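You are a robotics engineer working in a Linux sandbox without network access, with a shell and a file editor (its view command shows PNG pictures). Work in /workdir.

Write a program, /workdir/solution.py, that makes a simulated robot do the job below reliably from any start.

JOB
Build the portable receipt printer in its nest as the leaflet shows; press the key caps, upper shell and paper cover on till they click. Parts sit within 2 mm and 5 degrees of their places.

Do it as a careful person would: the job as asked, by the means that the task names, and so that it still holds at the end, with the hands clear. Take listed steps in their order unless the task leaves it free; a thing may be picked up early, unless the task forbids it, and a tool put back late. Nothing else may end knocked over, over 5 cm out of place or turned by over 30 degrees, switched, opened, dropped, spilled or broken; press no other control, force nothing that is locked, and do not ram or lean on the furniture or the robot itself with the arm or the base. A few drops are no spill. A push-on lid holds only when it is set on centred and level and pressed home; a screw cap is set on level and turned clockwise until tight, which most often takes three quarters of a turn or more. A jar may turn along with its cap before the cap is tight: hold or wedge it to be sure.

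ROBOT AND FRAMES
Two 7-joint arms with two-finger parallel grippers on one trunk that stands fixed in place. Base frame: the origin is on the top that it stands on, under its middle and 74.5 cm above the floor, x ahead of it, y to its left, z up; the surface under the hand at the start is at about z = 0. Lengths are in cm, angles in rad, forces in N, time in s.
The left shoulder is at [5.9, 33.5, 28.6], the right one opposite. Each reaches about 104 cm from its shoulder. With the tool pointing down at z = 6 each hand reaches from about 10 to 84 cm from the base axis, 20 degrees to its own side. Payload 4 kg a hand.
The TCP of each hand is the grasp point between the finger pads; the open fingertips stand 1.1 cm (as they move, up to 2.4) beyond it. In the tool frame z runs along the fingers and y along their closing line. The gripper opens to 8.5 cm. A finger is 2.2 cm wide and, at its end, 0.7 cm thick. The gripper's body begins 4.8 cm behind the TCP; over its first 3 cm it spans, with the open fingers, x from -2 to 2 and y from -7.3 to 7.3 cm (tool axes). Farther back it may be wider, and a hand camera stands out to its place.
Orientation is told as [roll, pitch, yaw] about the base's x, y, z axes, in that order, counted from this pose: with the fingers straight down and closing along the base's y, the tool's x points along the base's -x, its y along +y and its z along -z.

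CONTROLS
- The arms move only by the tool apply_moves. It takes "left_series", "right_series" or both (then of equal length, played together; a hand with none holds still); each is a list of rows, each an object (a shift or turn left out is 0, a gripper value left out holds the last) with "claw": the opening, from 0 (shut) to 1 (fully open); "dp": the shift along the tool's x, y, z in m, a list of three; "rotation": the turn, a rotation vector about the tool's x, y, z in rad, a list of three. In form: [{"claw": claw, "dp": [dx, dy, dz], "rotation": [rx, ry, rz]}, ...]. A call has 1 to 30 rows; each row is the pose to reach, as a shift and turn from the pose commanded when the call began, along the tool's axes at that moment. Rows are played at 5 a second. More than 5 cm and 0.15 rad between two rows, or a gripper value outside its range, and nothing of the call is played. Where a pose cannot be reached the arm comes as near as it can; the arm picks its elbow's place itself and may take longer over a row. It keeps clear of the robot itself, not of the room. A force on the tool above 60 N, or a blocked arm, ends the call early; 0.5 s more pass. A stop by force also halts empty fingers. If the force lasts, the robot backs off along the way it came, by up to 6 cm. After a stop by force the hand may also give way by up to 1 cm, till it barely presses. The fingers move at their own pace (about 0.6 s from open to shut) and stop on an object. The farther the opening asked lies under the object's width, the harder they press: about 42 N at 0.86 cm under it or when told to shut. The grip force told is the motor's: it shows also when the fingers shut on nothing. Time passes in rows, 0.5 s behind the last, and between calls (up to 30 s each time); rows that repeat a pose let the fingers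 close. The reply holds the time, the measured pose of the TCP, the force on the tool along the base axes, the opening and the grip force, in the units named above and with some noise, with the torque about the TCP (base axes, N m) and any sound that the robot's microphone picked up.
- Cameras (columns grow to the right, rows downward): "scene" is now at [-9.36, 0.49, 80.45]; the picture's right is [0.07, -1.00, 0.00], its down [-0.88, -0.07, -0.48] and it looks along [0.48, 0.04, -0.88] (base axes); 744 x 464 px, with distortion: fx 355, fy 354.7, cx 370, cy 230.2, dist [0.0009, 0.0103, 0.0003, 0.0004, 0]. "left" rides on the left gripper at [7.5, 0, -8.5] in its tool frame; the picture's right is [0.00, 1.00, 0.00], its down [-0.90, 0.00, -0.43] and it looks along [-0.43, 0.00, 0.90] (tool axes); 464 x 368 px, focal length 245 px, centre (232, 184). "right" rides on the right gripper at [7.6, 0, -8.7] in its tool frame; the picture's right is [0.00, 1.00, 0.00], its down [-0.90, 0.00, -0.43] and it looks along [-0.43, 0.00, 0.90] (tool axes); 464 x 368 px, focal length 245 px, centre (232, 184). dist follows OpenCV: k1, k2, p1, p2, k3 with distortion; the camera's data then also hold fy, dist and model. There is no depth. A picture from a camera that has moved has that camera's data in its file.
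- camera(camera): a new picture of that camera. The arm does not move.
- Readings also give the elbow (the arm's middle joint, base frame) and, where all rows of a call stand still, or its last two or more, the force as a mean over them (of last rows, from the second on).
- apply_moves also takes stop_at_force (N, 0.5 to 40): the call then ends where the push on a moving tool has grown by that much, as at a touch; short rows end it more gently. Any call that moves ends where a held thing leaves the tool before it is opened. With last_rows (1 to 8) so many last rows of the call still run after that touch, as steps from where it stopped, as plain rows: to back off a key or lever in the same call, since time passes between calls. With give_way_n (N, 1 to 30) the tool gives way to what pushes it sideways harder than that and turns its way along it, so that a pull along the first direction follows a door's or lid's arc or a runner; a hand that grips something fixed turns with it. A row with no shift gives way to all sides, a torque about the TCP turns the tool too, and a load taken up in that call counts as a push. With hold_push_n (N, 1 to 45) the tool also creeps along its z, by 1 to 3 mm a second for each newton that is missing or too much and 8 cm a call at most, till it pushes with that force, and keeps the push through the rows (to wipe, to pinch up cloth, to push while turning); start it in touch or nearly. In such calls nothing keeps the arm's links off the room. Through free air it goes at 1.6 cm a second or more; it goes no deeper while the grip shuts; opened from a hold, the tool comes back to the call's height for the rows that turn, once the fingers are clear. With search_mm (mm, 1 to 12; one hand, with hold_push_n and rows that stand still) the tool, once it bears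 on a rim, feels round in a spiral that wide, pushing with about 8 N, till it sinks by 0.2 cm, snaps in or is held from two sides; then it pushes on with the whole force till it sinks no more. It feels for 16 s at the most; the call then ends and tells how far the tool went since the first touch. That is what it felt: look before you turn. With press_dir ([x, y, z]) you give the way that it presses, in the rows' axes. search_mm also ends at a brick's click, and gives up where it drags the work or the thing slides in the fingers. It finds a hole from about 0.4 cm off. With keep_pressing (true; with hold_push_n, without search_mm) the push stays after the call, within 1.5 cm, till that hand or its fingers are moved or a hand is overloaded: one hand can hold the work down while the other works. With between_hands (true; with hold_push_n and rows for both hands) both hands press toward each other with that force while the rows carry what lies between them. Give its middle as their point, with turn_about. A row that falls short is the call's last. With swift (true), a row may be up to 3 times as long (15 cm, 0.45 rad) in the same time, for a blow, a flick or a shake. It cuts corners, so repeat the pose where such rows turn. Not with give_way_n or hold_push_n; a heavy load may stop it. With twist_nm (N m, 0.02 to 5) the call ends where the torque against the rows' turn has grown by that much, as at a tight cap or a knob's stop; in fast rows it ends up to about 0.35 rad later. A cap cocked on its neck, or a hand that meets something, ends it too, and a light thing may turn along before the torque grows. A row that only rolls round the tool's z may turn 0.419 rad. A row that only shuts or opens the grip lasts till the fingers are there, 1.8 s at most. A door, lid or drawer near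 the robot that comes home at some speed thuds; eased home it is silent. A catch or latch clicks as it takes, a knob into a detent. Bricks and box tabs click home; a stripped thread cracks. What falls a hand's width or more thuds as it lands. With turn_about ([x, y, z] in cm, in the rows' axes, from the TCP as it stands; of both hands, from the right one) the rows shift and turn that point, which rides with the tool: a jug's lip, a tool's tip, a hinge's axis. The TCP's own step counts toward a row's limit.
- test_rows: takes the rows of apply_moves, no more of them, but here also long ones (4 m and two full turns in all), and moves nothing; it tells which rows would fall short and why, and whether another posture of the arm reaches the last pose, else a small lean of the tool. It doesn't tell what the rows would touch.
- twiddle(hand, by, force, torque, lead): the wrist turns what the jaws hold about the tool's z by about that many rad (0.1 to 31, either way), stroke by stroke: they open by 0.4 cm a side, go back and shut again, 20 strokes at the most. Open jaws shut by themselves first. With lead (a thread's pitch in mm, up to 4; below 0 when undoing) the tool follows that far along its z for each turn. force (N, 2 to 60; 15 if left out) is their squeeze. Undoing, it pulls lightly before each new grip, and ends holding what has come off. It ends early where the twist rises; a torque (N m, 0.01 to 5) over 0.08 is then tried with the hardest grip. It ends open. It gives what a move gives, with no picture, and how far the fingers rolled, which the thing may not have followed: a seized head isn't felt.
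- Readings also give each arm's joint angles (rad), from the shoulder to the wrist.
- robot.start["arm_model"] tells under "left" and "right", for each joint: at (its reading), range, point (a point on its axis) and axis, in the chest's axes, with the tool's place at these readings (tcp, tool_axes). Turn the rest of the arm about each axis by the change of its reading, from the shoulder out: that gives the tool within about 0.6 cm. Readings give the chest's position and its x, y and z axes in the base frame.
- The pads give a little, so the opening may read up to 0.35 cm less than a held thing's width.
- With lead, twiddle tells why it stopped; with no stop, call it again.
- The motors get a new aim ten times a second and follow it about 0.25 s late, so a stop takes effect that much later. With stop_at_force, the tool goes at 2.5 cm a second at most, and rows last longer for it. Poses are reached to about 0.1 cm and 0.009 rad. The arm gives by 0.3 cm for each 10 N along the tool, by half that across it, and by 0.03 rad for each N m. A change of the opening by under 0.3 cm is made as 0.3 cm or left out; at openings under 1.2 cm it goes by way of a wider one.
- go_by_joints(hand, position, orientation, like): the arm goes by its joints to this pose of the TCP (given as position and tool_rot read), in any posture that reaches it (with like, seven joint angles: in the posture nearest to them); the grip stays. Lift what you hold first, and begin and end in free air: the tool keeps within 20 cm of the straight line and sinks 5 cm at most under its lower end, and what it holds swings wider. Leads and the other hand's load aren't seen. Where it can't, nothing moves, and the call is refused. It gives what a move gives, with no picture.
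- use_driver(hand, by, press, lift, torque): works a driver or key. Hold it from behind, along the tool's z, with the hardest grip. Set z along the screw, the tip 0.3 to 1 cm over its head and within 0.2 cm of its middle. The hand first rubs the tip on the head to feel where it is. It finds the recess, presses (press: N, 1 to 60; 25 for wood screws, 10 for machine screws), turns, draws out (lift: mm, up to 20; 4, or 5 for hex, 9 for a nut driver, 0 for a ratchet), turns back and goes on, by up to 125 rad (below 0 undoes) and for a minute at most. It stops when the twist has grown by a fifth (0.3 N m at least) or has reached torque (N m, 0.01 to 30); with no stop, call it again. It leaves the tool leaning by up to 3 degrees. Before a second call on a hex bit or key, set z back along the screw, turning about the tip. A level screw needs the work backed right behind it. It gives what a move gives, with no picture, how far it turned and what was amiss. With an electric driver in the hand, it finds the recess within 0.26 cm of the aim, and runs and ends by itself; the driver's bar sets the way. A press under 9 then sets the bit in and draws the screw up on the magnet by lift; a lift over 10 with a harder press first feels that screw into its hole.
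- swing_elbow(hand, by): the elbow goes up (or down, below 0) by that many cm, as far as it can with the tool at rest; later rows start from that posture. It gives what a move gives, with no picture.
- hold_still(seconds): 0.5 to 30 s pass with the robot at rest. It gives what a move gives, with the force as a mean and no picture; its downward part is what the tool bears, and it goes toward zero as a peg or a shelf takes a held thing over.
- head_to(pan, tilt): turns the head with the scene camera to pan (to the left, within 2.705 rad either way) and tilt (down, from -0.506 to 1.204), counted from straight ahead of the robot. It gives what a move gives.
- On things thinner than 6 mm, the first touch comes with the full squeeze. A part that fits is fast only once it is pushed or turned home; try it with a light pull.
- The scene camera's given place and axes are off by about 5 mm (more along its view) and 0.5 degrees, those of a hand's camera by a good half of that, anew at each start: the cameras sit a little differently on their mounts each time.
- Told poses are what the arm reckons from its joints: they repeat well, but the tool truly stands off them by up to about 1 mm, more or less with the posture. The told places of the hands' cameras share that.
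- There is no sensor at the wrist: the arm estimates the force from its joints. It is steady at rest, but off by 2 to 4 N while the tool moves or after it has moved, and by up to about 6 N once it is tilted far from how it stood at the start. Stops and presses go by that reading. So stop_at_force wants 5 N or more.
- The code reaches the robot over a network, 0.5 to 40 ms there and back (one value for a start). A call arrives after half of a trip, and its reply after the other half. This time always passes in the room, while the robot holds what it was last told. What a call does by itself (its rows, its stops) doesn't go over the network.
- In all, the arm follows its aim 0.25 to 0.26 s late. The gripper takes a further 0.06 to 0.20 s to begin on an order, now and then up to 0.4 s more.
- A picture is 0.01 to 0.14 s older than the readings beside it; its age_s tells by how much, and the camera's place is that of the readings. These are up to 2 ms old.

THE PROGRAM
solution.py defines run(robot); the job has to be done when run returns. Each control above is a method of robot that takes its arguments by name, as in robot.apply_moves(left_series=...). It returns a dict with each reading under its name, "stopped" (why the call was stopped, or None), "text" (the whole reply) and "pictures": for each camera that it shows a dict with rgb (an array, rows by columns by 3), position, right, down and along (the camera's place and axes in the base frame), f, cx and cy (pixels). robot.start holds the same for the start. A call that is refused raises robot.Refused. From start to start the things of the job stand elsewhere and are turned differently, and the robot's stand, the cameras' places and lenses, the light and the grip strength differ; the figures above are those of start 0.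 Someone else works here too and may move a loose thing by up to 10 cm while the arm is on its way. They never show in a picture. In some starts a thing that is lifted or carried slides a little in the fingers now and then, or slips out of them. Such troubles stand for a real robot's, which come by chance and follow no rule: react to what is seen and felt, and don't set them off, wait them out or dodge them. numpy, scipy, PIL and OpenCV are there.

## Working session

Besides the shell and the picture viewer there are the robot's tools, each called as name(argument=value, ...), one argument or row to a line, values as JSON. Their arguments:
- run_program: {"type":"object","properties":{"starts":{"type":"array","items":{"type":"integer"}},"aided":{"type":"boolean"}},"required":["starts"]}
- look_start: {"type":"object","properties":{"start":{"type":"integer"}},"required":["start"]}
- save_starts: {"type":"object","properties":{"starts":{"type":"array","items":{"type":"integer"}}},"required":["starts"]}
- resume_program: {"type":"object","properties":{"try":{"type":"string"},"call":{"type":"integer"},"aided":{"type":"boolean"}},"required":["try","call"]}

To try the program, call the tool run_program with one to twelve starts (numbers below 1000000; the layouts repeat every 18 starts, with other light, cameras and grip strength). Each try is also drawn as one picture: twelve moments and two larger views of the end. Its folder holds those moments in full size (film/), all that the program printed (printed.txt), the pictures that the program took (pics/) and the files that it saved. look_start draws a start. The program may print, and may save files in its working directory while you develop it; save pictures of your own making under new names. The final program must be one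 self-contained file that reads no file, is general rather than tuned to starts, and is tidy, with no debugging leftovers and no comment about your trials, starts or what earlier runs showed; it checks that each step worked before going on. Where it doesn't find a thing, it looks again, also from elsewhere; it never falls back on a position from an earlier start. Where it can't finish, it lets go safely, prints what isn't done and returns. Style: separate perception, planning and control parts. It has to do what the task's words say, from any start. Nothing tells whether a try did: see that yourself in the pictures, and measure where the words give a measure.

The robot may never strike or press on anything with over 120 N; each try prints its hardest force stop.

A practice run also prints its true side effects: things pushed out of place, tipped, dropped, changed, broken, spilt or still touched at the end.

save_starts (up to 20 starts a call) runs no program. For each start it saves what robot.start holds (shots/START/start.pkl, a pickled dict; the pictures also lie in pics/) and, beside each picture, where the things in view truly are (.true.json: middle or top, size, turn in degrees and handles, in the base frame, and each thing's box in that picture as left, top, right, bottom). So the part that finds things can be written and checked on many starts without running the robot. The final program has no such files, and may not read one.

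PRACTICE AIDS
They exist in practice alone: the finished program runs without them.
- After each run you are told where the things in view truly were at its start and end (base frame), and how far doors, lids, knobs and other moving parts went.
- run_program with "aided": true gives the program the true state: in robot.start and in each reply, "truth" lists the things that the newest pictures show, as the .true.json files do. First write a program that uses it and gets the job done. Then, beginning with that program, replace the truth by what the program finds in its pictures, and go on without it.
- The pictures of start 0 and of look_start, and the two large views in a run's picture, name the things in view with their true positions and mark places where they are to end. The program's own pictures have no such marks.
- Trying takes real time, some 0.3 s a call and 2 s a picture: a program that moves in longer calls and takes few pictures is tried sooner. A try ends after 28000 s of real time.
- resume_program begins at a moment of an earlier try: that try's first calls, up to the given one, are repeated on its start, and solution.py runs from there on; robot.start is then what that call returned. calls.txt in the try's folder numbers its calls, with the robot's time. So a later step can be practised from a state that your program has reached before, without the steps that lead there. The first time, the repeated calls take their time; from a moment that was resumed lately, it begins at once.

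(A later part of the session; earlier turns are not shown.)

run_program(
  starts=[372,373,374,375,376,377,378,379,380,381,382,383],
)

```text
start 372: the program ran to its end; ended at 416 s after 243 calls; force stops 0; side effects: none; picture: runs/049_start372/film.png
truly, at the start (base frame, cm): grey lower shell middle [29.0, 33.4, 1.4], turned 0.0 degrees; blue battery pack middle [13.4, 8.6, 1.0], turned 111.0 degrees; charging jack middle [53.5, 33.0, 0.6], turned 65.0 degrees; yellow-labelled printer module middle [41.7, 25.6, 1.6], turned -18.0 degrees; green control board middle [41.6, 10.2, 1.9], turned -58.0 degrees; display module middle [32.4, 8.7, 0.6], turned 3.0 degrees; white paper roll middle [48.7, 6.2, 1.5], turned 128.0 degrees; green key cap middle [14.9, 1.8, 0.6], turned 132.0 degrees; red key cap middle [43.1, -10.2, 0.6], turned -2.0 degrees; orange upper shell middle [30.1, -14.6, 1.3], turned -90.0 degrees; smoked paper cover middle [43.8, -28.1, 0.6], turned -1.0 degrees; leaflet middle [62.9, -0.6, 13.3], turned -88.0 degrees; roll cradle middle [31.8, -26.0, 0.6], turned -90.0 degrees; yellow parts bin middle [65.8, 53.0, 3.8], turned -90.0 degrees
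truly, at the end (base frame, cm): grey lower shell middle [31.8, 1.0, 2.2], turned -90.0 degrees; yellow-labelled printer module middle [36.1, 1.0, 2.7], turned 90.0 degrees; green control board middle [29.8, 0.9, 3.6], turned -90.0 degrees; display module middle [30.9, 0.9, 3.9], turned -90.0 degrees; white paper roll middle [36.8, 0.9, 2.9], turned 90.0 degrees; green key cap middle [28.3, 3.1, 4.2], turned 62.0 degrees; red key cap middle [28.3, -1.3, 4.2], turned -93.0 degrees; orange upper shell middle [31.8, 1.0, 3.9], turned -90.0 degrees; smoked paper cover middle [36.5, 1.0, 5.2], turned 90.0 degrees; roll cradle middle [31.8, -26.0, 0.6], turned -90.0 degrees; board rest middle [41.6, 10.2, 0.7], turned -58.0 degrees; black parts bin middle [65.8, -49.0, 3.8], turned -90.0 degrees; yellow parts bin middle [65.8, 53.0, 3.8], turned -90.0 degrees; leaflet middle [62.9, -0.6, 13.3], turned -88.0 degrees

start 373: the program ran to its end; ended at 763 s after 407 calls; force stops 0; side effects: none; picture: runs/049_start373/film.png
truly, at the start (base frame, cm): grey lower shell middle [28.6, 20.1, 1.4], turned -115.0 degrees; blue battery pack middle [9.9, 17.9, 1.0], turned 65.0 degrees; charging jack middle [46.9, 4.1, 0.6], turned 100.0 degrees; yellow-labelled printer module middle [53.6, 35.2, 1.6], turned 168.0 degrees; green control board middle [46.2, 21.8, 1.9], turned -93.0 degrees; display module middle [47.8, -27.0, 0.6], turned 173.0 degrees; white paper roll middle [38.4, -35.1, 1.5], turned 171.0 degrees; green key cap middle [41.1, 8.0, 0.6], turned 108.0 degrees; red key cap middle [14.4, -6.8, 0.6], turned -140.0 degrees; orange upper shell middle [31.2, -10.6, 1.3], turned 88.0 degrees; smoked paper cover middle [12.5, 1.1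, 0.6], turned 4.0 degrees; board rest middle [46.2, 21.8, 0.7], turned -93.0 degrees; leaflet middle [61.3, 1.9, 13.3], turned -91.0 degrees; roll cradle middle [31.8, -26.0, 0.6], turned -90.0 degrees
truly, at the end (base frame, cm): grey lower shell middle [31.8, 1.0, 2.2], turned -90.0 degrees; blue battery pack middle [29.6, 1.0, 2.0], turned -90.0 degrees; charging jack middle [25.7, 1.0, 1.6], turned -180.0 degrees; yellow-labelled printer module middle [36.0, 1.0, 2.7], turned 91.0 degrees; display module middle [30.7, 1.0, 3.9], turned 90.0 degrees; white paper roll middle [36.7, 1.0, 2.9], turned -89.0 degrees; green key cap middle [28.1, 3.2, 4.2], turned 154.0 degrees; red key cap middle [28.1, -1.2, 4.2], turned 107.0 degrees; orange upper shell middle [31.8, 1.0, 3.9], turned -90.0 degrees; smoked paper cover middle [36.4, 1.1, 5.2], turned -90.0 degrees; roll cradle middle [31.8, -26.0, 0.6], turned -90.0 degrees; black parts bin middle [65.8, -49.0, 3.8], turned -90.0 degrees; board rest middle [46.2, 21.8, 0.7], turned -93.0 degrees; yellow parts bin middle [65.8, 53.0, 3.8], turned -90.0 degrees; leaflet middle [61.4, 2.0, 13.3], turned -91.0 degrees

start 374: the program ran to its end; ended at 468 s after 292 calls; force stops 0; side effects: none; picture: runs/049_start374/film.png
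truly, at the start (base frame, cm): grey lower shell middle [23.7, 15.5, 1.4], turned -96.0 degrees; blue battery pack middle [33.1, 40.0, 1.0], turned 87.0 degrees; charging jack middle [25.9, 24.0, 0.6], turned 132.0 degrees; yellow-labelled printer module middle [46.3, 28.0, 1.6], turned 171.0 degrees; green control board middle [44.3, 10.3, 1.9], turned -83.0 degrees; display module middle [39.7, -21.6, 0.6], turned -116.0 degrees; white paper roll middle [34.8, 0.6, 2.3], turned 16.0 degrees; green key cap middle [24.8, -15.3, 0.6], turned 152.0 degrees; red key cap middle [46.7, 0.5, 0.6], turned -43.0 degrees; orange upper shell middle [39.7, -9.7, 1.3], turned -88.0 degrees; smoked paper cover middle [18.7, -29.9, 0.6], turned -118.0 degrees; leaflet middle [61.8, -2.5, 13.3], turned -93.0 degrees; roll cradle middle [31.8, -26.0, 0.6], turned -90.0 degrees
truly, at the end (base frame, cm): grey lower shell middle [31.8, 1.0, 2.2], turned -90.0 degrees; yellow-labelled printer module middle [36.1, 1.0, 2.7], turned 90.0 degrees; green control board middle [29.8, 0.9, 3.6], turned -90.0 degrees; display module middle [30.9, 0.9, 3.9], turned -89.0 degrees; white paper roll middle [36.8, 0.9, 2.9], turned 90.0 degrees; green key cap middle [28.3, 3.1, 4.2], turned 173.0 degrees; red key cap middle [28.3, -1.3, 4.2], turned 25.0 degrees; orange upper shell middle [31.8, 1.0, 3.9], turned -90.0 degrees; smoked paper cover middle [36.5, 1.0, 5.2], turned -90.0 degrees; board rest middle [44.3, 10.3, 0.7], turned -83.0 degrees; yellow parts bin middle [65.8, 53.0, 3.8], turned -90.0 degrees; leaflet middle [61.8, -2.5, 13.3], turned -93.0 degrees

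start 375: the program ran to its end; ended at 547 s after 315 calls; force stops 0; side effects: none; picture: runs/049_start375/film.png
truly, at the start (base frame, cm): grey lower shell middle [21.2, 14.3, 1.4], turned -85.0 degrees; blue battery pack middle [34.9, 16.2, 1.0], turned 137.0 degrees; charging jack middle [21.5, 24.5, 0.6], turned -168.0 degrees; yellow-labelled printer module middle [36.8, 25.8, 1.6], turned -148.0 degrees; green control board middle [47.5, 15.3, 1.9], turned -82.0 degrees; display module middle [47.7, 7.2, 0.6], turned 179.0 degrees; white paper roll middle [17.5, 2.2, 1.5], turned -26.0 degrees; green key cap middle [21.8, -28.6, 0.6], turned 96.0 degrees; red key cap middle [14.9, -16.8, 0.6], turned -3.0 degrees; orange upper shell middle [41.7, -10.4, 1.3], turned 96.0 degrees; smoked paper cover middle [46.8, -22.7, 0.6], turned 177.0 degrees; leaflet middle [63.5, 7.7, 13.3], turned -90.0 degrees; roll cradle middle [31.8, -26.0, 0.6], turned -90.0 degrees; yellow parts bin middle [65.8, 53.0, 3.8], turned -90.0 degrees
truly, at the end (base frame, cm): grey lower shell middle [31.8, 1.0, 2.2], turned -90.0 degrees; yellow-labelled printer module middle [36.1, 1.0, 2.7], turned 90.0 degrees; green control board middle [29.7, 1.0, 3.6], turned -90.0 degrees; display module middle [30.8, 0.9, 3.9], turned 90.0 degrees; white paper roll middle [36.8, 0.9, 2.9], turned -90.0 degrees; green key cap middle [28.2, 3.1, 4.2], turned 119.0 degrees; red key cap middle [28.2, -1.3, 4.2], turned 42.0 degrees; orange upper shell middle [31.8, 1.0, 3.9], turned -90.0 degrees; smoked paper cover middle [36.5, 1.0, 5.2], turned -90.0 degrees; board rest middle [47.5, 15.3, 0.7], turned -82.0 degrees; leaflet middle [63.5, 7.7, 13.3], turned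 -90.0 degrees; yellow parts bin middle [65.8, 53.0, 3.8], turned -90.0 degrees

start 376: the program ran to its end; ended at 483 s after 298 calls; force stops 0; side effects: none; picture: runs/049_start376/film.png
truly, at the start (base frame, cm): grey lower shell middle [17.9, 4.6, 1.4], turned 5.0 degrees; blue battery pack middle [38.7, 3.3, 1.0], turned -113.0 degrees; charging jack middle [25.6, 13.5, 0.6], turned -122.0 degrees; yellow-labelled printer module middle [13.0, 22.3, 1.6], turned 115.0 degrees; green control board middle [38.8, 15.4, 1.9], turned -78.0 degrees; display module middle [15.8, -13.8, 0.6], turned -96.0 degrees; white paper roll middle [18.5, -10.5, 1.5], turned -88.0 degrees; green key cap middle [41.7, -34.8, 0.6], turned 127.0 degrees; red key cap middle [28.0, -17.0, 0.6], turned 92.0 degrees; orange upper shell middle [40.7, -23.2, 1.3], turned -177.0 degrees; smoked paper cover middle [25.7, -25.4, 0.6], turned 45.0 degrees; leaflet middle [62.1, -10.2, 13.3], turned -91.0 degrees; roll cradle middle [31.8, -36.0, 0.6], turned -90.0 degrees
truly, at the end (base frame, cm): grey lower shell middle [31.8, -9.0, 2.2], turned -90.0 degrees; yellow-labelled printer module middle [36.2, -9.0, 2.7], turned 91.0 degrees; green control board middle [29.8, -9.0, 3.6], turned -90.0 degrees; display module middle [30.9, -9.0, 3.9], turned -89.0 degrees; white paper roll middle [36.9, -9.0, 2.9], turned -89.0 degrees; green key cap middle [28.3, -6.8, 4.2], turned 170.0 degrees; red key cap middle [28.3, -11.2, 4.2], turned 92.0 degrees; orange upper shell middle [31.8, -9.0, 3.9], turned -90.0 degrees; smoked paper cover middle [36.5, -9.0, 5.2], turned 90.0 degrees; board rest middle [38.8, 15.4, 0.7], turned -78.0 degrees; yellow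 parts bin middle [65.8, 43.0, 3.8], turned -90.0 degrees

start 377: the program ran to its end; ended at 539 s after 313 calls; force stops 0; side effects: none; picture: runs/049_start377/film.png
truly, at the start (base frame, cm): grey lower shell middle [27.2, 24.6, 1.4], turned -87.0 degrees; blue battery pack middle [24.4, 40.6, 1.0], turned -83.0 degrees; charging jack middle [46.1, 10.9, 0.6], turned 137.0 degrees; yellow-labelled printer module middle [12.8, 2.7, 1.6], turned 179.0 degrees; green control board middle [43.9, 25.2, 1.9], turned -95.0 degrees; display module middle [41.0, -34.4, 0.6], turned 5.0 degrees; white paper roll middle [27.2, -30.4, 1.5], turned 102.0 degrees; green key cap middle [25.8, -21.4, 0.6], turned 60.0 degrees; red key cap middle [43.8, 4.8, 0.6], turned 116.0 degrees; orange upper shell middle [23.4, -6.8, 1.3], turned 93.0 degrees; smoked paper cover middle [43.9, -21.0, 0.6], turned 25.0 degrees; leaflet middle [62.7, 6.0, 13.3], turned -90.0 degrees; roll cradle middle [31.8, -21.0, 0.6], turned -90.0 degrees; yellow parts bin middle [65.8, 58.0, 3.8], turned -90.0 degrees
truly, at the end (base frame, cm): grey lower shell middle [31.8, 6.0, 2.2], turned -90.0 degrees; yellow-labelled printer module middle [36.1, 6.1, 2.7], turned 90.0 degrees; green control board middle [29.7, 6.1, 3.6], turned -90.0 degrees; display module middle [30.8, 6.1, 3.9], turned 90.0 degrees; white paper roll middle [36.8, 6.0, 3.0], turned 90.0 degrees; green key cap middle [28.2, 8.3, 4.2], turned 103.0 degrees; red key cap middle [28.2, 3.9, 4.2], turned 50.0 degrees; orange upper shell middle [31.8, 6.0, 3.9], turned -90.0 degrees; smoked paper cover middle [36.5, 6.0, 5.2], turned 90.0 degrees; board rest middle [43.9, 25.2, 0.7], turned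 -95.0 degrees; yellow parts bin middle [65.8, 58.0, 3.8], turned -90.0 degrees; leaflet middle [62.7, 6.0, 13.3], turned -90.0 degrees

start 378: the program ran to its end; ended at 549 s after 301 calls; force stops 0; side effects: none; picture: runs/049_start378/film.png
truly, at the start (base frame, cm): grey lower shell middle [30.9, 16.0, 1.4], turned -65.0 degrees; blue battery pack middle [10.6, 23.9, 1.0], turned 155.0 degrees; charging jack middle [14.1, 1.2, 0.6], turned -116.0 degrees; yellow-labelled printer module middle [51.9, 28.5, 1.6], turned 73.0 degrees; green control board middle [46.1, 14.9, 1.9], turned -98.0 degrees; display module middle [27.8, -29.5, 0.6], turned 12.0 degrees; white paper roll middle [18.1, -21.0, 1.5], turned 102.0 degrees; green key cap middle [11.4, -26.7, 0.6], turned -148.0 degrees; red key cap middle [32.5, -5.9, 0.6], turned 136.0 degrees; orange upper shell middle [38.1, -13.3, 1.3], turned -89.0 degrees; smoked paper cover middle [25.2, -10.3, 0.6], turned 109.0 degrees; board rest middle [46.1, 14.9, 0.7], turned -98.0 degrees; leaflet middle [61.7, -0.3, 13.3], turned -90.0 degrees; roll cradle middle [25.3, -21.8, 0.6], turned -84.0 degrees
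truly, at the end (base frame, cm): grey lower shell middle [31.8, 1.0, 2.2], turned -90.0 degrees; yellow-labelled printer module middle [36.2, 1.0, 2.7], turned 89.0 degrees; green control board middle [29.7, 1.0, 3.6], turned -90.0 degrees; display module middle [30.8, 1.0, 3.9], turned 90.0 degrees; white paper roll middle [36.9, 1.1, 2.9], turned 89.0 degrees; green key cap middle [28.2, 3.2, 4.2], turned -103.0 degrees; red key cap middle [28.2, -1.2, 4.2], turned 136.0 degrees; orange upper shell middle [31.8, 1.0, 3.9], turned -90.0 degrees; smoked paper cover middle [36.5, 1.0, 5.2], turned 90.0 degrees; board rest middle [46.1, 14.9, 0.7], turned -98.0 degrees; yellow parts bin middle [65.8, 53.0, 3.8], turned -90.0 degrees

start 379: the program ran to its end; ended at 439 s after 268 calls; force stops 0; side effects: none; picture: runs/049_start379/film.png
truly, at the start (base frame, cm): grey lower shell middle [26.1, 28.8, 1.4], turned 129.0 degrees; blue battery pack middle [26.1, 48.3, 1.0], turned 12.0 degrees; charging jack middle [19.1, 7.5, 0.6], turned -90.0 degrees; yellow-labelled printer module middle [53.4, 38.2, 1.6], turned 156.0 degrees; green control board middle [43.4, 21.0, 1.9], turned -80.0 degrees; display module middle [44.0, 10.8, 0.6], turned -108.0 degrees; white paper roll middle [29.7, -24.7, 1.5], turned -10.0 degrees; green key cap middle [18.6, 17.1, 0.6], turned 8.0 degrees; red key cap middle [24.4, -12.0, 0.6], turned 125.0 degrees; orange upper shell middle [39.9, -2.9, 1.3], turned -83.0 degrees; smoked paper cover middle [19.5, 0.3, 0.6], turned -113.0 degrees; leaflet middle [62.9, 10.1, 13.3], turned -91.0 degrees; board rest middle [43.4, 21.0, 0.7], turned -80.0 degrees; roll cradle middle [31.8, -16.0, 0.6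], turned -90.0 degrees; black parts bin middle [65.8, -39.0, 3.8], turned -90.0 degrees
truly, at the end (base frame, cm): grey lower shell middle [31.8, 11.0, 2.2], turned -90.0 degrees; blue battery pack middle [29.6, 11.0, 2.0], turned -90.0 degrees; charging jack middle [25.7, 11.0, 1.6], turned -179.0 degrees; yellow-labelled printer module middle [36.1, 11.1, 2.7], turned 90.0 degrees; green control board middle [29.7, 11.0, 3.6], turned -90.0 degrees; display module middle [30.8, 11.0, 3.9], turned -90.0 degrees; white paper roll middle [36.7, 11.0, 3.0], turned 90.0 degrees; green key cap middle [28.2, 13.2, 4.2], turned -51.0 degrees; red key cap middle [28.2, 8.8, 4.2], turned 80.0 degrees; orange upper shell middle [31.8, 11.0, 3.9], turned -90.0 degrees; smoked paper cover middle [36.5, 11.1, 5.2], turned -90.0 degrees; roll cradle middle [31.8, -16.0, 0.6], turned -90.0 degrees; black parts bin middle [65.8, -39.0, 3.8], turned -90.0 degrees

start 380: the program ran to its end; ended at 463 s after 270 calls; force stops 0; side effects: none; picture: runs/049_start380/film.png
truly, at the start (base frame, cm): grey lower shell middle [44.2, 36.2, 1.4], turned -15.0 degrees; blue battery pack middle [12.5, 18.7, 1.0], turned 5.0 degrees; charging jack middle [15.5, 12.4, 0.6], turned -73.0 degrees; yellow-labelled printer module middle [28.2, 33.6, 1.6], turned 91.0 degrees; green control board middle [34.0, 11.7, 1.9], turned -83.0 degrees; display module middle [20.1, 0.4, 0.6], turned 116.0 degrees; white paper roll middle [39.9, -30.4, 1.5], turned 120.0 degrees; green key cap middle [40.1, -5.9, 0.6], turned -46.0 degrees; red key cap middle [60.8, -27.9, 0.6], turned 135.0 degrees; orange upper shell middle [36.9, -14.0, 1.3], turned -95.0 degrees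; smoked paper cover middle [5.8, -20.9, 0.6], turned -143.0 degrees; roll cradle middle [31.8, -26.0, 0.6], turned -90.0 degrees; leaflet middle [63.4, 1.6, 13.3], turned -91.0 degrees; black parts bin middle [65.8, -49.0, 3.8], turned -90.0 degrees
truly, at the end (base frame, cm): grey lower shell middle [31.8, 1.0, 2.2], turned -90.0 degrees; yellow-labelled printer module middle [36.1, 0.9, 2.7], turned 89.0 degrees; green control board middle [29.8, 1.0, 3.6], turned -90.0 degrees; display module middle [30.9, 1.0, 3.9], turned 90.0 degrees; white paper roll middle [36.8, 1.0, 2.9], turned 89.0 degrees; green key cap middle [28.3, 3.2, 4.2], turned -46.0 degrees; red key cap middle [28.3, -1.2, 4.2], turned 134.0 degrees; orange upper shell middle [31.8, 1.0, 3.9], turned -90.0 degrees; smoked paper cover middle [36.5, 1.0, 5.2], turned -90.0 degrees; yellow parts bin middle [65.8, 53.0, 3.8], turned -90.0 degrees; board rest middle [34.0, 11.7, 0.7], turned -83.0 degrees; roll cradle middle [31.8, -26.0, 0.6], turned -90.0 degrees

start 381: the program ran to its end; ended at 552 s after 313 calls; force stops 0; side effects: none; picture: runs/049_start381/film.png
truly, at the start (base frame, cm): grey lower shell middle [22.8, 10.5, 1.4], turned 101.0 degrees; blue battery pack middle [16.3, 26.3, 1.0], turned 115.0 degrees; charging jack middle [21.6, 34.4, 0.6], turned -82.0 degrees; yellow-labelled printer module middle [41.8, 33.3, 1.6], turned 149.0 degrees; green control board middle [38.3, 10.5, 1.9], turned -93.0 degrees; display module middle [39.3, -8.3, 0.6], turned 163.0 degrees; white paper roll middle [17.8, -37.3, 1.5], turned 78.0 degrees; green key cap middle [0.0, -13.3, 0.6], turned 83.0 degrees; red key cap middle [17.3, -9.1, 0.6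], turned 48.0 degrees; orange upper shell middle [26.6, -17.3, 1.3], turned -86.0 degrees; smoked paper cover middle [42.7, -32.8, 0.6], turned 63.0 degrees; leaflet middle [57.4, 2.8, 13.3], turned -91.0 degrees; roll cradle middle [26.8, -31.0, 0.6], turned -90.0 degrees; black parts bin middle [60.8, -54.0, 3.8], turned -90.0 degrees
truly, at the end (base frame, cm): grey lower shell middle [26.8, -4.0, 2.2], turned -90.0 degrees; yellow-labelled printer module middle [31.2, -4.0, 2.7], turned 90.0 degrees; green control board middle [24.7, -4.1, 3.6], turned -90.0 degrees; display module middle [25.8, -4.1, 3.9], turned 90.0 degrees; white paper roll middle [31.8, -4.0, 3.0], turned -90.0 degrees; green key cap middle [23.2, -1.9, 4.2], turned 105.0 degrees; red key cap middle [23.2, -6.3, 4.2], turned 120.0 degrees; orange upper shell middle [26.8, -4.0, 3.9], turned -90.0 degrees; smoked paper cover middle [31.5, -4.0, 5.2], turned 90.0 degrees; roll cradle middle [26.8, -31.0, 0.6], turned -90.0 degrees; yellow parts bin middle [60.8, 48.0, 3.8], turned -90.0 degrees; black parts bin middle [60.8, -54.0, 3.8], turned -90.0 degrees; board rest middle [38.3, 10.5, 0.7], turned -93.0 degrees

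start 382: the program ran to its end; ended at 518 s after 288 calls; force stops 0; side effects: none; picture: runs/049_start382/film.png
truly, at the start (base frame, cm): grey lower shell middle [26.4, 20.1, 1.4], turned 81.0 degrees; blue battery pack middle [36.2, 39.9, 1.0], turned -57.0 degrees; charging jack middle [15.3, 31.6, 0.6], turned -72.0 degrees; yellow-labelled printer module middle [43.0, 24.5, 1.6], turned 153.0 degrees; green control board middle [40.9, 12.7, 1.9], turned -86.0 degrees; display module middle [44.4, -2.9, 0.6], turned 90.0 degrees; white paper roll middle [13.8, -22.0, 1.5], turned 32.0 degrees; green key cap middle [18.7, -4.7, 0.6], turned -89.0 degrees; red key cap middle [22.6, -25.1, 0.6], turned -24.0 degrees; orange upper shell middle [37.9, -12.1, 1.3], turned -98.0 degrees; smoked paper cover middle [47.2, -34.8, 0.6], turned -122.0 degrees; leaflet middle [62.7, 3.4, 13.3], turned -92.0 degrees; roll cradle middle [31.8, -26.0, 0.6], turned -90.0 degrees; black parts bin middle [65.8, -49.0, 3.8], turned -90.0 degrees
truly, at the end (base frame, cm): grey lower shell middle [31.8, 1.0, 2.2], turned -90.0 degrees; yellow-labelled printer module middle [36.0, 1.0, 2.7], turned 91.0 degrees; green control board middle [29.7, 0.9, 3.6], turned -90.0 degrees; display module middle [30.8, 1.0, 3.9], turned 90.0 degrees; white paper roll middle [36.7, 1.0, 2.9], turned 91.0 degrees; green key cap middle [28.2, 3.1, 4.2], turned -66.0 degrees; red key cap middle [28.2, -1.3, 4.2], turned -91.0 degrees; orange upper shell middle [31.8, 1.0, 3.9], turned -90.0 degrees; smoked paper cover middle [36.5, 1.0, 5.2], turned -90.0 degrees; roll cradle middle [31.8, -26.0, 0.6], turned -90.0 degrees; board rest middle [40.9, 12.7, 0.7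], turned -86.0 degrees; black parts bin middle [65.8, -49.0, 3.8], turned -90.0 degrees; yellow parts bin middle [65.8, 53.0, 3.8], turned -90.0 degrees; leaflet middle [62.7, 3.4, 13.3], turned -92.0 degrees

start 383: the program ran to its end; ended at 1180 s after 611 calls; force stops 0; side effects: mp upper is still touched; picture: runs/049_start383/film.png
truly, at the start (base frame, cm): grey lower shell middle [32.4, 14.3, 1.4], turned -50.0 degrees; blue battery pack middle [15.0, -7.6, 1.0], turned 10.0 degrees; charging jack middle [11.0, 1.4, 0.6], turned -175.0 degrees; yellow-labelled printer module middle [-7.2, -11.6, 1.6], turned -177.0 degrees; green control board middle [-0.4, 19.4, 1.9], turned 94.0 degrees; display module middle [15.2, 35.4, 0.6], turned 75.0 degrees; white paper roll middle [9.3, 63.1, 1.5], turned -134.0 degrees; green key cap middle [-1.2, 30.8, 0.6], turned 56.0 degrees; red key cap middle [3.8, 60.2, 0.6], turned -27.0 degrees; orange upper shell middle [34.7, 43.8, 1.3], turned -124.0 degrees; smoked paper cover middle [24.8, 62.2, 0.6], turned -7.0 degrees
truly, at the end (base frame, cm): grey lower shell middle [13.2, 23.9, 2.2], turned 90.0 degrees; yellow-labelled printer module middle [9.0, 23.9, 2.7], turned -89.0 degrees; display module middle [14.2, 24.0, 3.9], turned 90.0 degrees; white paper roll middle [8.3, 23.8, 3.0], turned 91.0 degrees; green key cap middle [16.8, 21.7, 4.3], turned -84.0 degrees; red key cap middle [16.8, 26.1, 4.3], turned 83.0 degrees; orange upper shell middle [13.2, 23.9, 3.9], turned 90.0 degrees; smoked paper cover middle [8.5, 23.9, 5.2], turned -90.0 degrees; roll cradle middle [13.2, 51.0, 0.6], turned 90.0 degrees; black parts bin middle [-20.8, 74.0, 3.8], turned 90.0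 degrees; leaflet middle [-17.3, 25.1, 13.3], turned 88.0 degrees
```

```bash
cd /workdir; cat runs/049_*/printed.txt | wc -c; cmp solution.py /tmp/final_049.py && echo same; cat > /tmp/ends.py <<'E'
import glob,sys
from PIL import Image, ImageDraw
ds=sorted(glob.glob('/workdir/runs/%s_*'%sys.argv[1])); W,H=417,331
o=Image.new('RGB',(W*4,H*((len(ds)+3)//4)))
for i,d in enumerate(ds):
    m=Image.open(sorted(glob.glob(d+'/pics/*.png'))[-1]).convert('RGB').resize((W,H),Image.LANCZOS)
    ImageDraw.Draw(m).text((4,4),d[-3:],fill=(255,255,0)); o.paste(m,((i%4)*W,(i//4)*H))
o.save('/tmp/ends.png')
E
python3 /tmp/ends.py 049
```

```text
0
same
```

View /tmp/ends.png

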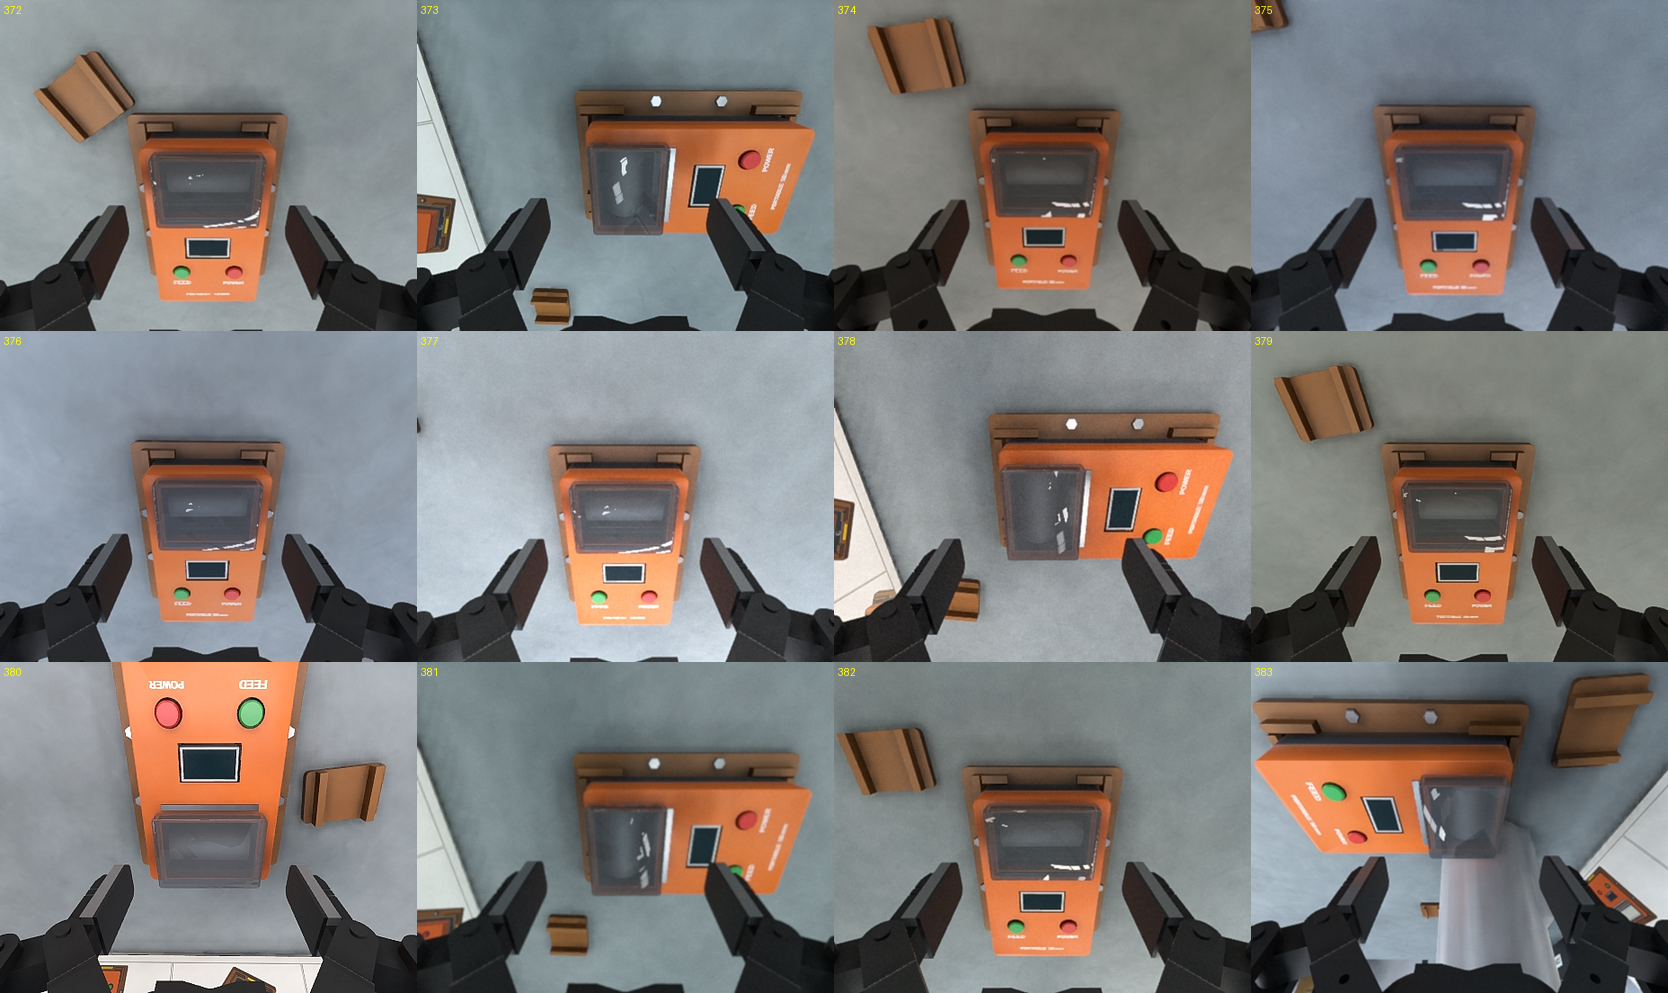

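run_program(
  starts=[384,385,386,387,388,389],
)

```text
start 384: the program ran to its end; ended at 601 s after 359 calls; force stops 0; side effects: none; picture: runs/050_start384/film.png
truly, at the start (base frame, cm): grey lower shell middle [22.6, 16.5, 1.4], turned -171.0 degrees; blue battery pack middle [35.0, 23.4, 1.0], turned 58.0 degrees; charging jack middle [15.5, 27.9, 0.6], turned 143.0 degrees; yellow-labelled printer module middle [43.8, 33.3, 1.6], turned -131.0 degrees; green control board middle [40.4, 11.5, 1.9], turned -77.0 degrees; display module middle [28.4, -14.0, 0.6], turned -1.0 degrees; white paper roll middle [24.3, -21.5, 1.5], turned 32.0 degrees; green key cap middle [33.6, -32.3, 0.6], turned 31.0 degrees; red key cap middle [38.3, -27.4, 0.6], turned 29.0 degrees; orange upper shell middle [39.9, -12.4, 1.3], turned -103.0 degrees; smoked paper cover middle [48.6, -31.7, 0.6], turned -73.0 degrees; leaflet middle [62.0, 0.6, 13.3], turned -87.0 degrees; roll cradle middle [31.8, -26.0, 0.6], turned -90.0 degrees; black parts bin middle [65.8, -49.0, 3.8], turned -90.0 degrees
truly, at the end (base frame, cm): grey lower shell middle [31.8, 1.0, 2.2], turned -90.0 degrees; yellow-labelled printer module middle [36.2, 1.1, 2.7], turned 90.0 degrees; green control board middle [29.7, 1.1, 3.6], turned -90.0 degrees; display module middle [30.8, 1.1, 3.9], turned 90.0 degrees; white paper roll middle [36.9, 1.0, 2.9], turned 90.0 degrees; green key cap middle [28.3, 3.3, 4.2], turned 79.0 degrees; red key cap middle [28.2, -1.1, 4.2], turned -39.0 degrees; orange upper shell middle [31.8, 1.0, 3.9], turned -90.0 degrees; smoked paper cover middle [36.5, 1.0, 5.2], turned -90.0 degrees; roll cradle middle [31.8, -26.0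, 0.6], turned -90.0 degrees; board rest middle [40.4, 11.5, 0.7], turned -77.0 degrees; black parts bin middle [65.8, -49.0, 3.8], turned -90.0 degrees; yellow parts bin middle [65.8, 53.0, 3.8], turned -90.0 degrees; leaflet middle [62.0, 0.6, 13.3], turned -87.0 degrees

start 385: the program ran to its end; ended at 516 s after 286 calls; force stops 0; side effects: none; picture: runs/050_start385/film.png
truly, at the start (base frame, cm): grey lower shell middle [34.5, 19.7, 1.4], turned -119.0 degrees; blue battery pack middle [52.2, 19.8, 1.0], turned 43.0 degrees; charging jack middle [35.8, -1.0, 0.6], turned -108.0 degrees; yellow-labelled printer module middle [45.8, 30.7, 1.6], turned 142.0 degrees; green control board middle [42.0, 7.1, 1.9], turned -133.0 degrees; display module middle [10.5, 2.7, 0.6], turned -133.0 degrees; white paper roll middle [4.8, 8.5, 1.5], turned 133.0 degrees; green key cap middle [14.4, -12.8, 0.6], turned 156.0 degrees; red key cap middle [30.1, -0.9, 0.6], turned -135.0 degrees; orange upper shell middle [-12.7, -7.4, 1.3], turned 64.0 degrees; smoked paper cover middle [15.8, -5.0, 0.6], turned -45.0 degrees; leaflet middle [42.0, -16.4, 13.3], turned -136.0 degrees; roll cradle middle [4.1, -12.6, 0.6], turned -135.0 degrees
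truly, at the end (base frame, cm): grey lower shell middle [23.1, 6.5, 2.2], turned -135.0 degrees; charging jack middle [18.8, 10.8, 1.6], turned 135.0 degrees; yellow-labelled printer module middle [26.1, 3.5, 2.7], turned 45.0 degrees; green control board middle [21.6, 8.0, 3.6], turned -135.0 degrees; display module middle [22.4, 7.2, 3.9], turned -136.0 degrees; white paper roll middle [26.7, 3.1, 3.0], turned 45.0 degrees; green key cap middle [22.1, 10.6, 4.2], turned -114.0 degrees; red key cap middle [19.0, 7.5, 4.2], turned 134.0 degrees; orange upper shell middle [23.1, 6.5, 3.9], turned -135.0 degrees; smoked paper cover middle [26.4, 3.2, 5.2], turned 46.0 degrees; roll cradle middle [4.1, -12.6, 0.6], turned -135.0 degrees

start 386: the program ran to its end; ended at 593 s after 338 calls; force stops 0; side effects: none; picture: runs/050_start386/film.png
truly, at the start (base frame, cm): grey lower shell middle [22.4, 21.9, 1.4], turned 75.0 degrees; blue battery pack middle [36.0, 29.0, 1.0], turned 83.0 degrees; charging jack middle [30.7, 34.6, 0.6], turned 158.0 degrees; yellow-labelled printer module middle [6.8, 21.5, 1.6], turned -78.0 degrees; green control board middle [35.7, 9.5, 1.9], turned -106.0 degrees; display module middle [48.6, -23.6, 0.6], turned 12.0 degrees; white paper roll middle [30.4, -33.1, 1.5], turned 44.0 degrees; green key cap middle [2.9, -21.8, 0.6], turned -63.0 degrees; red key cap middle [29.1, -6.0, 0.6], turned -177.0 degrees; orange upper shell middle [21.6, -15.2, 1.3], turned 82.0 degrees; smoked paper cover middle [0.9, -14.2, 0.6], turned -112.0 degrees; leaflet middle [51.7, 1.2, 13.3], turned -88.0 degrees; roll cradle middle [21.8, -26.0, 0.6], turned -90.0 degrees
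truly, at the end (base frame, cm): grey lower shell middle [21.8, 1.0, 2.2], turned -90.0 degrees; yellow-labelled printer module middle [26.1, 1.0, 2.7], turned 90.0 degrees; green control board middle [19.7, 1.0, 3.6], turned -90.0 degrees; display module middle [20.8, 1.0, 3.9], turned 90.0 degrees; white paper roll middle [26.8, 0.9, 3.0], turned 90.0 degrees; green key cap middle [18.2, 3.2, 4.2], turned -40.0 degrees; red key cap middle [18.2, -1.2, 4.2], turned 162.0 degrees; orange upper shell middle [21.8, 1.0, 3.9], turned -90.0 degrees; smoked paper cover middle [26.5, 1.0, 5.2], turned -90.0 degrees; yellow parts bin middle [55.8, 53.0, 3.8], turned -90.0 degrees; board rest middle [35.7, 9.5, 0.7], turned -106.0 degrees; leaflet middle [51.7, 1.2, 13.3], turned -88.0 degrees

start 387: the program ran to its end; ended at 510 s after 302 calls; force stops 0; side effects: none; picture: runs/050_start387/film.png
truly, at the start (base frame, cm): grey lower shell middle [28.1, 24.6, 1.4], turned -84.0 degrees; blue battery pack middle [21.8, 44.0, 1.0], turned 172.0 degrees; charging jack middle [16.3, 19.4, 0.6], turned -54.0 degrees; yellow-labelled printer module middle [26.2, 36.1, 1.6], turned 172.0 degrees; green control board middle [45.2, 29.8, 1.9], turned -105.0 degrees; display module middle [26.3, -19.0, 0.6], turned -125.0 degrees; white paper roll middle [15.2, 5.4, 1.5], turned 121.0 degrees; green key cap middle [23.6, -9.0, 0.6], turned 145.0 degrees; red key cap middle [24.9, 2.2, 0.6], turned 64.0 degrees; orange upper shell middle [38.8, -4.1, 1.3], turned 112.0 degrees; smoked paper cover middle [45.9, -20.4, 0.6], turned -128.0 degrees; leaflet middle [61.2, 12.1, 13.3], turned -89.0 degrees; board rest middle [45.2, 29.8, 0.7],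 turned -105.0 degrees; roll cradle middle [31.8, -16.0, 0.6], turned -90.0 degrees; yellow parts bin middle [65.8, 63.0, 3.8], turned -90.0 degrees
truly, at the end (base frame, cm): grey lower shell middle [31.8, 11.0, 2.2], turned -90.0 degrees; yellow-labelled printer module middle [36.1, 11.0, 2.7], turned 90.0 degrees; green control board middle [29.7, 11.0, 3.6], turned -90.0 degrees; display module middle [30.8, 10.9, 3.9], turned -90.0 degrees; white paper roll middle [36.7, 11.0, 3.0], turned 90.0 degrees; green key cap middle [28.2, 13.2, 4.2], turned 167.0 degrees; red key cap middle [28.2, 8.8, 4.2], turned 64.0 degrees; orange upper shell middle [31.8, 11.0, 3.9], turned -90.0 degrees; smoked paper cover middle [36.4, 11.0, 5.2], turned -90.0 degrees; board rest middle [45.2, 29.8, 0.7], turned -105.0 degrees; yellow parts bin middle [65.8, 63.0, 3.8], turned -90.0 degrees

start 388: the program ran to its end; ended at 473 s after 276 calls; force stops 0; side effects: none; picture: runs/050_start388/film.png
truly, at the start (base frame, cm): grey lower shell middle [12.8, 2.7, 1.4], turned 174.0 degrees; blue battery pack middle [3.5, 21.3, 1.0], turned -139.0 degrees; charging jack middle [32.5, 18.3, 0.6], turned 32.0 degrees; yellow-labelled printer module middle [37.6, 36.0, 1.6], turned 179.0 degrees; green control board middle [45.3, 15.8, 1.9], turned -123.0 degrees; display module middle [29.2, -32.1, 0.6], turned 142.0 degrees; white paper roll middle [33.0, -12.8, 1.5], turned -156.0 degrees; green key cap middle [44.3, -18.5, 0.6], turned 137.0 degrees; red key cap middle [44.4, -36.9, 0.6], turned 116.0 degrees; orange upper shell middle [17.9, -17.1, 1.3], turned -8.0 degrees; smoked paper cover middle [44.9, 5.4, 0.6], turned -23.0 degrees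; roll cradle middle [31.8, -26.0, 0.6], turned -90.0 degrees; leaflet middle [63.2, -1.3, 13.3], turned -91.0 degrees; black parts bin middle [65.8, -49.0, 3.8], turned -90.0 degrees
truly, at the end (base frame, cm): grey lower shell middle [31.8, 1.0, 2.2], turned -90.0 degrees; yellow-labelled printer module middle [36.0, 1.0, 2.7], turned 89.0 degrees; green control board middle [29.7, 1.0, 3.6], turned -91.0 degrees; display module middle [30.8, 1.0, 3.9], turned 90.0 degrees; white paper roll middle [36.7, 0.9, 2.9], turned -91.0 degrees; green key cap middle [28.2, 3.2, 4.2], turned -178.0 degrees; red key cap middle [28.2, -1.2, 4.2], turned -175.0 degrees; orange upper shell middle [31.8, 1.0, 3.9], turned -90.0 degrees; smoked paper cover middle [36.5, 1.0, 5.2], turned -90.0 degrees; board rest middle [45.3, 15.8, 0.7], turned -123.0 degrees; yellow parts bin middle [65.8, 53.0, 3.8], turned -90.0 degrees

start 389: the program ran to its end; ended at 459 s after 266 calls; force stops 0; side effects: none; picture: runs/050_start389/film.png
truly, at the start (base frame, cm): grey lower shell middle [24.1, 32.0, 1.4], turned -88.0 degrees; blue battery pack middle [12.0, 18.0, 1.0], turned 13.0 degrees; charging jack middle [47.2, 5.7, 0.6], turned 121.0 degrees; yellow-labelled printer module middle [38.1, 32.5, 1.6], turned -123.0 degrees; green control board middle [46.4, 19.2, 1.9], turned -119.0 degrees; display module middle [52.0, -13.7, 0.6], turned -53.0 degrees; white paper roll middle [28.6, 26.0, 1.5], turned 1.0 degrees; green key cap middle [25.4, -24.0, 0.6], turned 91.0 degrees; red key cap middle [14.9, -0.6, 0.6], turned -10.0 degrees; orange upper shell middle [30.7, -3.2, 1.3], turned -92.0 degrees; smoked paper cover middle [43.3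, -27.3, 0.6], turned -41.0 degrees; board rest middle [46.4, 19.2, 0.7], turned -119.0 degrees; leaflet middle [63.4, 11.1, 13.3], turned -90.0 degrees; roll cradle middle [31.8, -16.0, 0.6], turned -90.0 degrees; black parts bin middle [65.8, -39.0, 3.8], turned -90.0 degrees
truly, at the end (base frame, cm): grey lower shell middle [31.8, 11.0, 2.2], turned -90.0 degrees; yellow-labelled printer module middle [36.1, 11.0, 2.7], turned 90.0 degrees; green control board middle [29.7, 11.0, 3.6], turned -90.0 degrees; display module middle [30.8, 10.9, 3.9], turned -90.0 degrees; white paper roll middle [36.8, 11.0, 2.9], turned -90.0 degrees; green key cap middle [28.2, 13.2, 4.2], turned 159.0 degrees; red key cap middle [28.2, 8.8, 4.2], turned 102.0 degrees; orange upper shell middle [31.8, 11.0, 3.9], turned -90.0 degrees; smoked paper cover middle [36.5, 11.0, 5.2], turned 90.0 degrees; roll cradle middle [31.8, -16.0, 0.6], turned -90.0 degrees; board rest middle [46.4, 19.2, 0.7], turned -119.0 degrees; yellow parts bin middle [65.8, 63.0, 3.8], turned -90.0 degrees; black parts bin middle [65.8, -39.0, 3.8], turned -90.0 degrees; leaflet middle [63.4, 11.1, 13.3], turned -90.0 degrees
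```

```bash
cd /workdir; cat runs/050_*/printed.txt | wc -c; cmp solution.py /tmp/final_049.py && echo same; python3 /tmp/ends.py 050; cat > /tmp/all.py <<'E'
import glob,sys
from PIL import Image, ImageDraw
fs=sorted(glob.glob('/workdir/runs/%s/pics/*.png'%sys.argv[1]))[int(sys.argv[2]):]; W,H=170,135; C=11
o=Image.new('RGB',(W*C,H*((len(fs)+C-1)//C)))
for i,f in enumerate(fs):
    m=Image.open(f).convert('RGB').resize((W,H),Image.LANCZOS)
    ImageDraw.Draw(m).text((2,2),f.split('/')[-1][:5],fill=(255,255,0)); o.paste(m,((i%C)*W,(i//C)*H))
o.save(sys.argv[3])
E
python3 /tmp/all.py 049_start373 14 /tmp/a373.png; python3 /tmp/all.py 049_start383 20 /tmp/a383.png
```

```text
0
same
```

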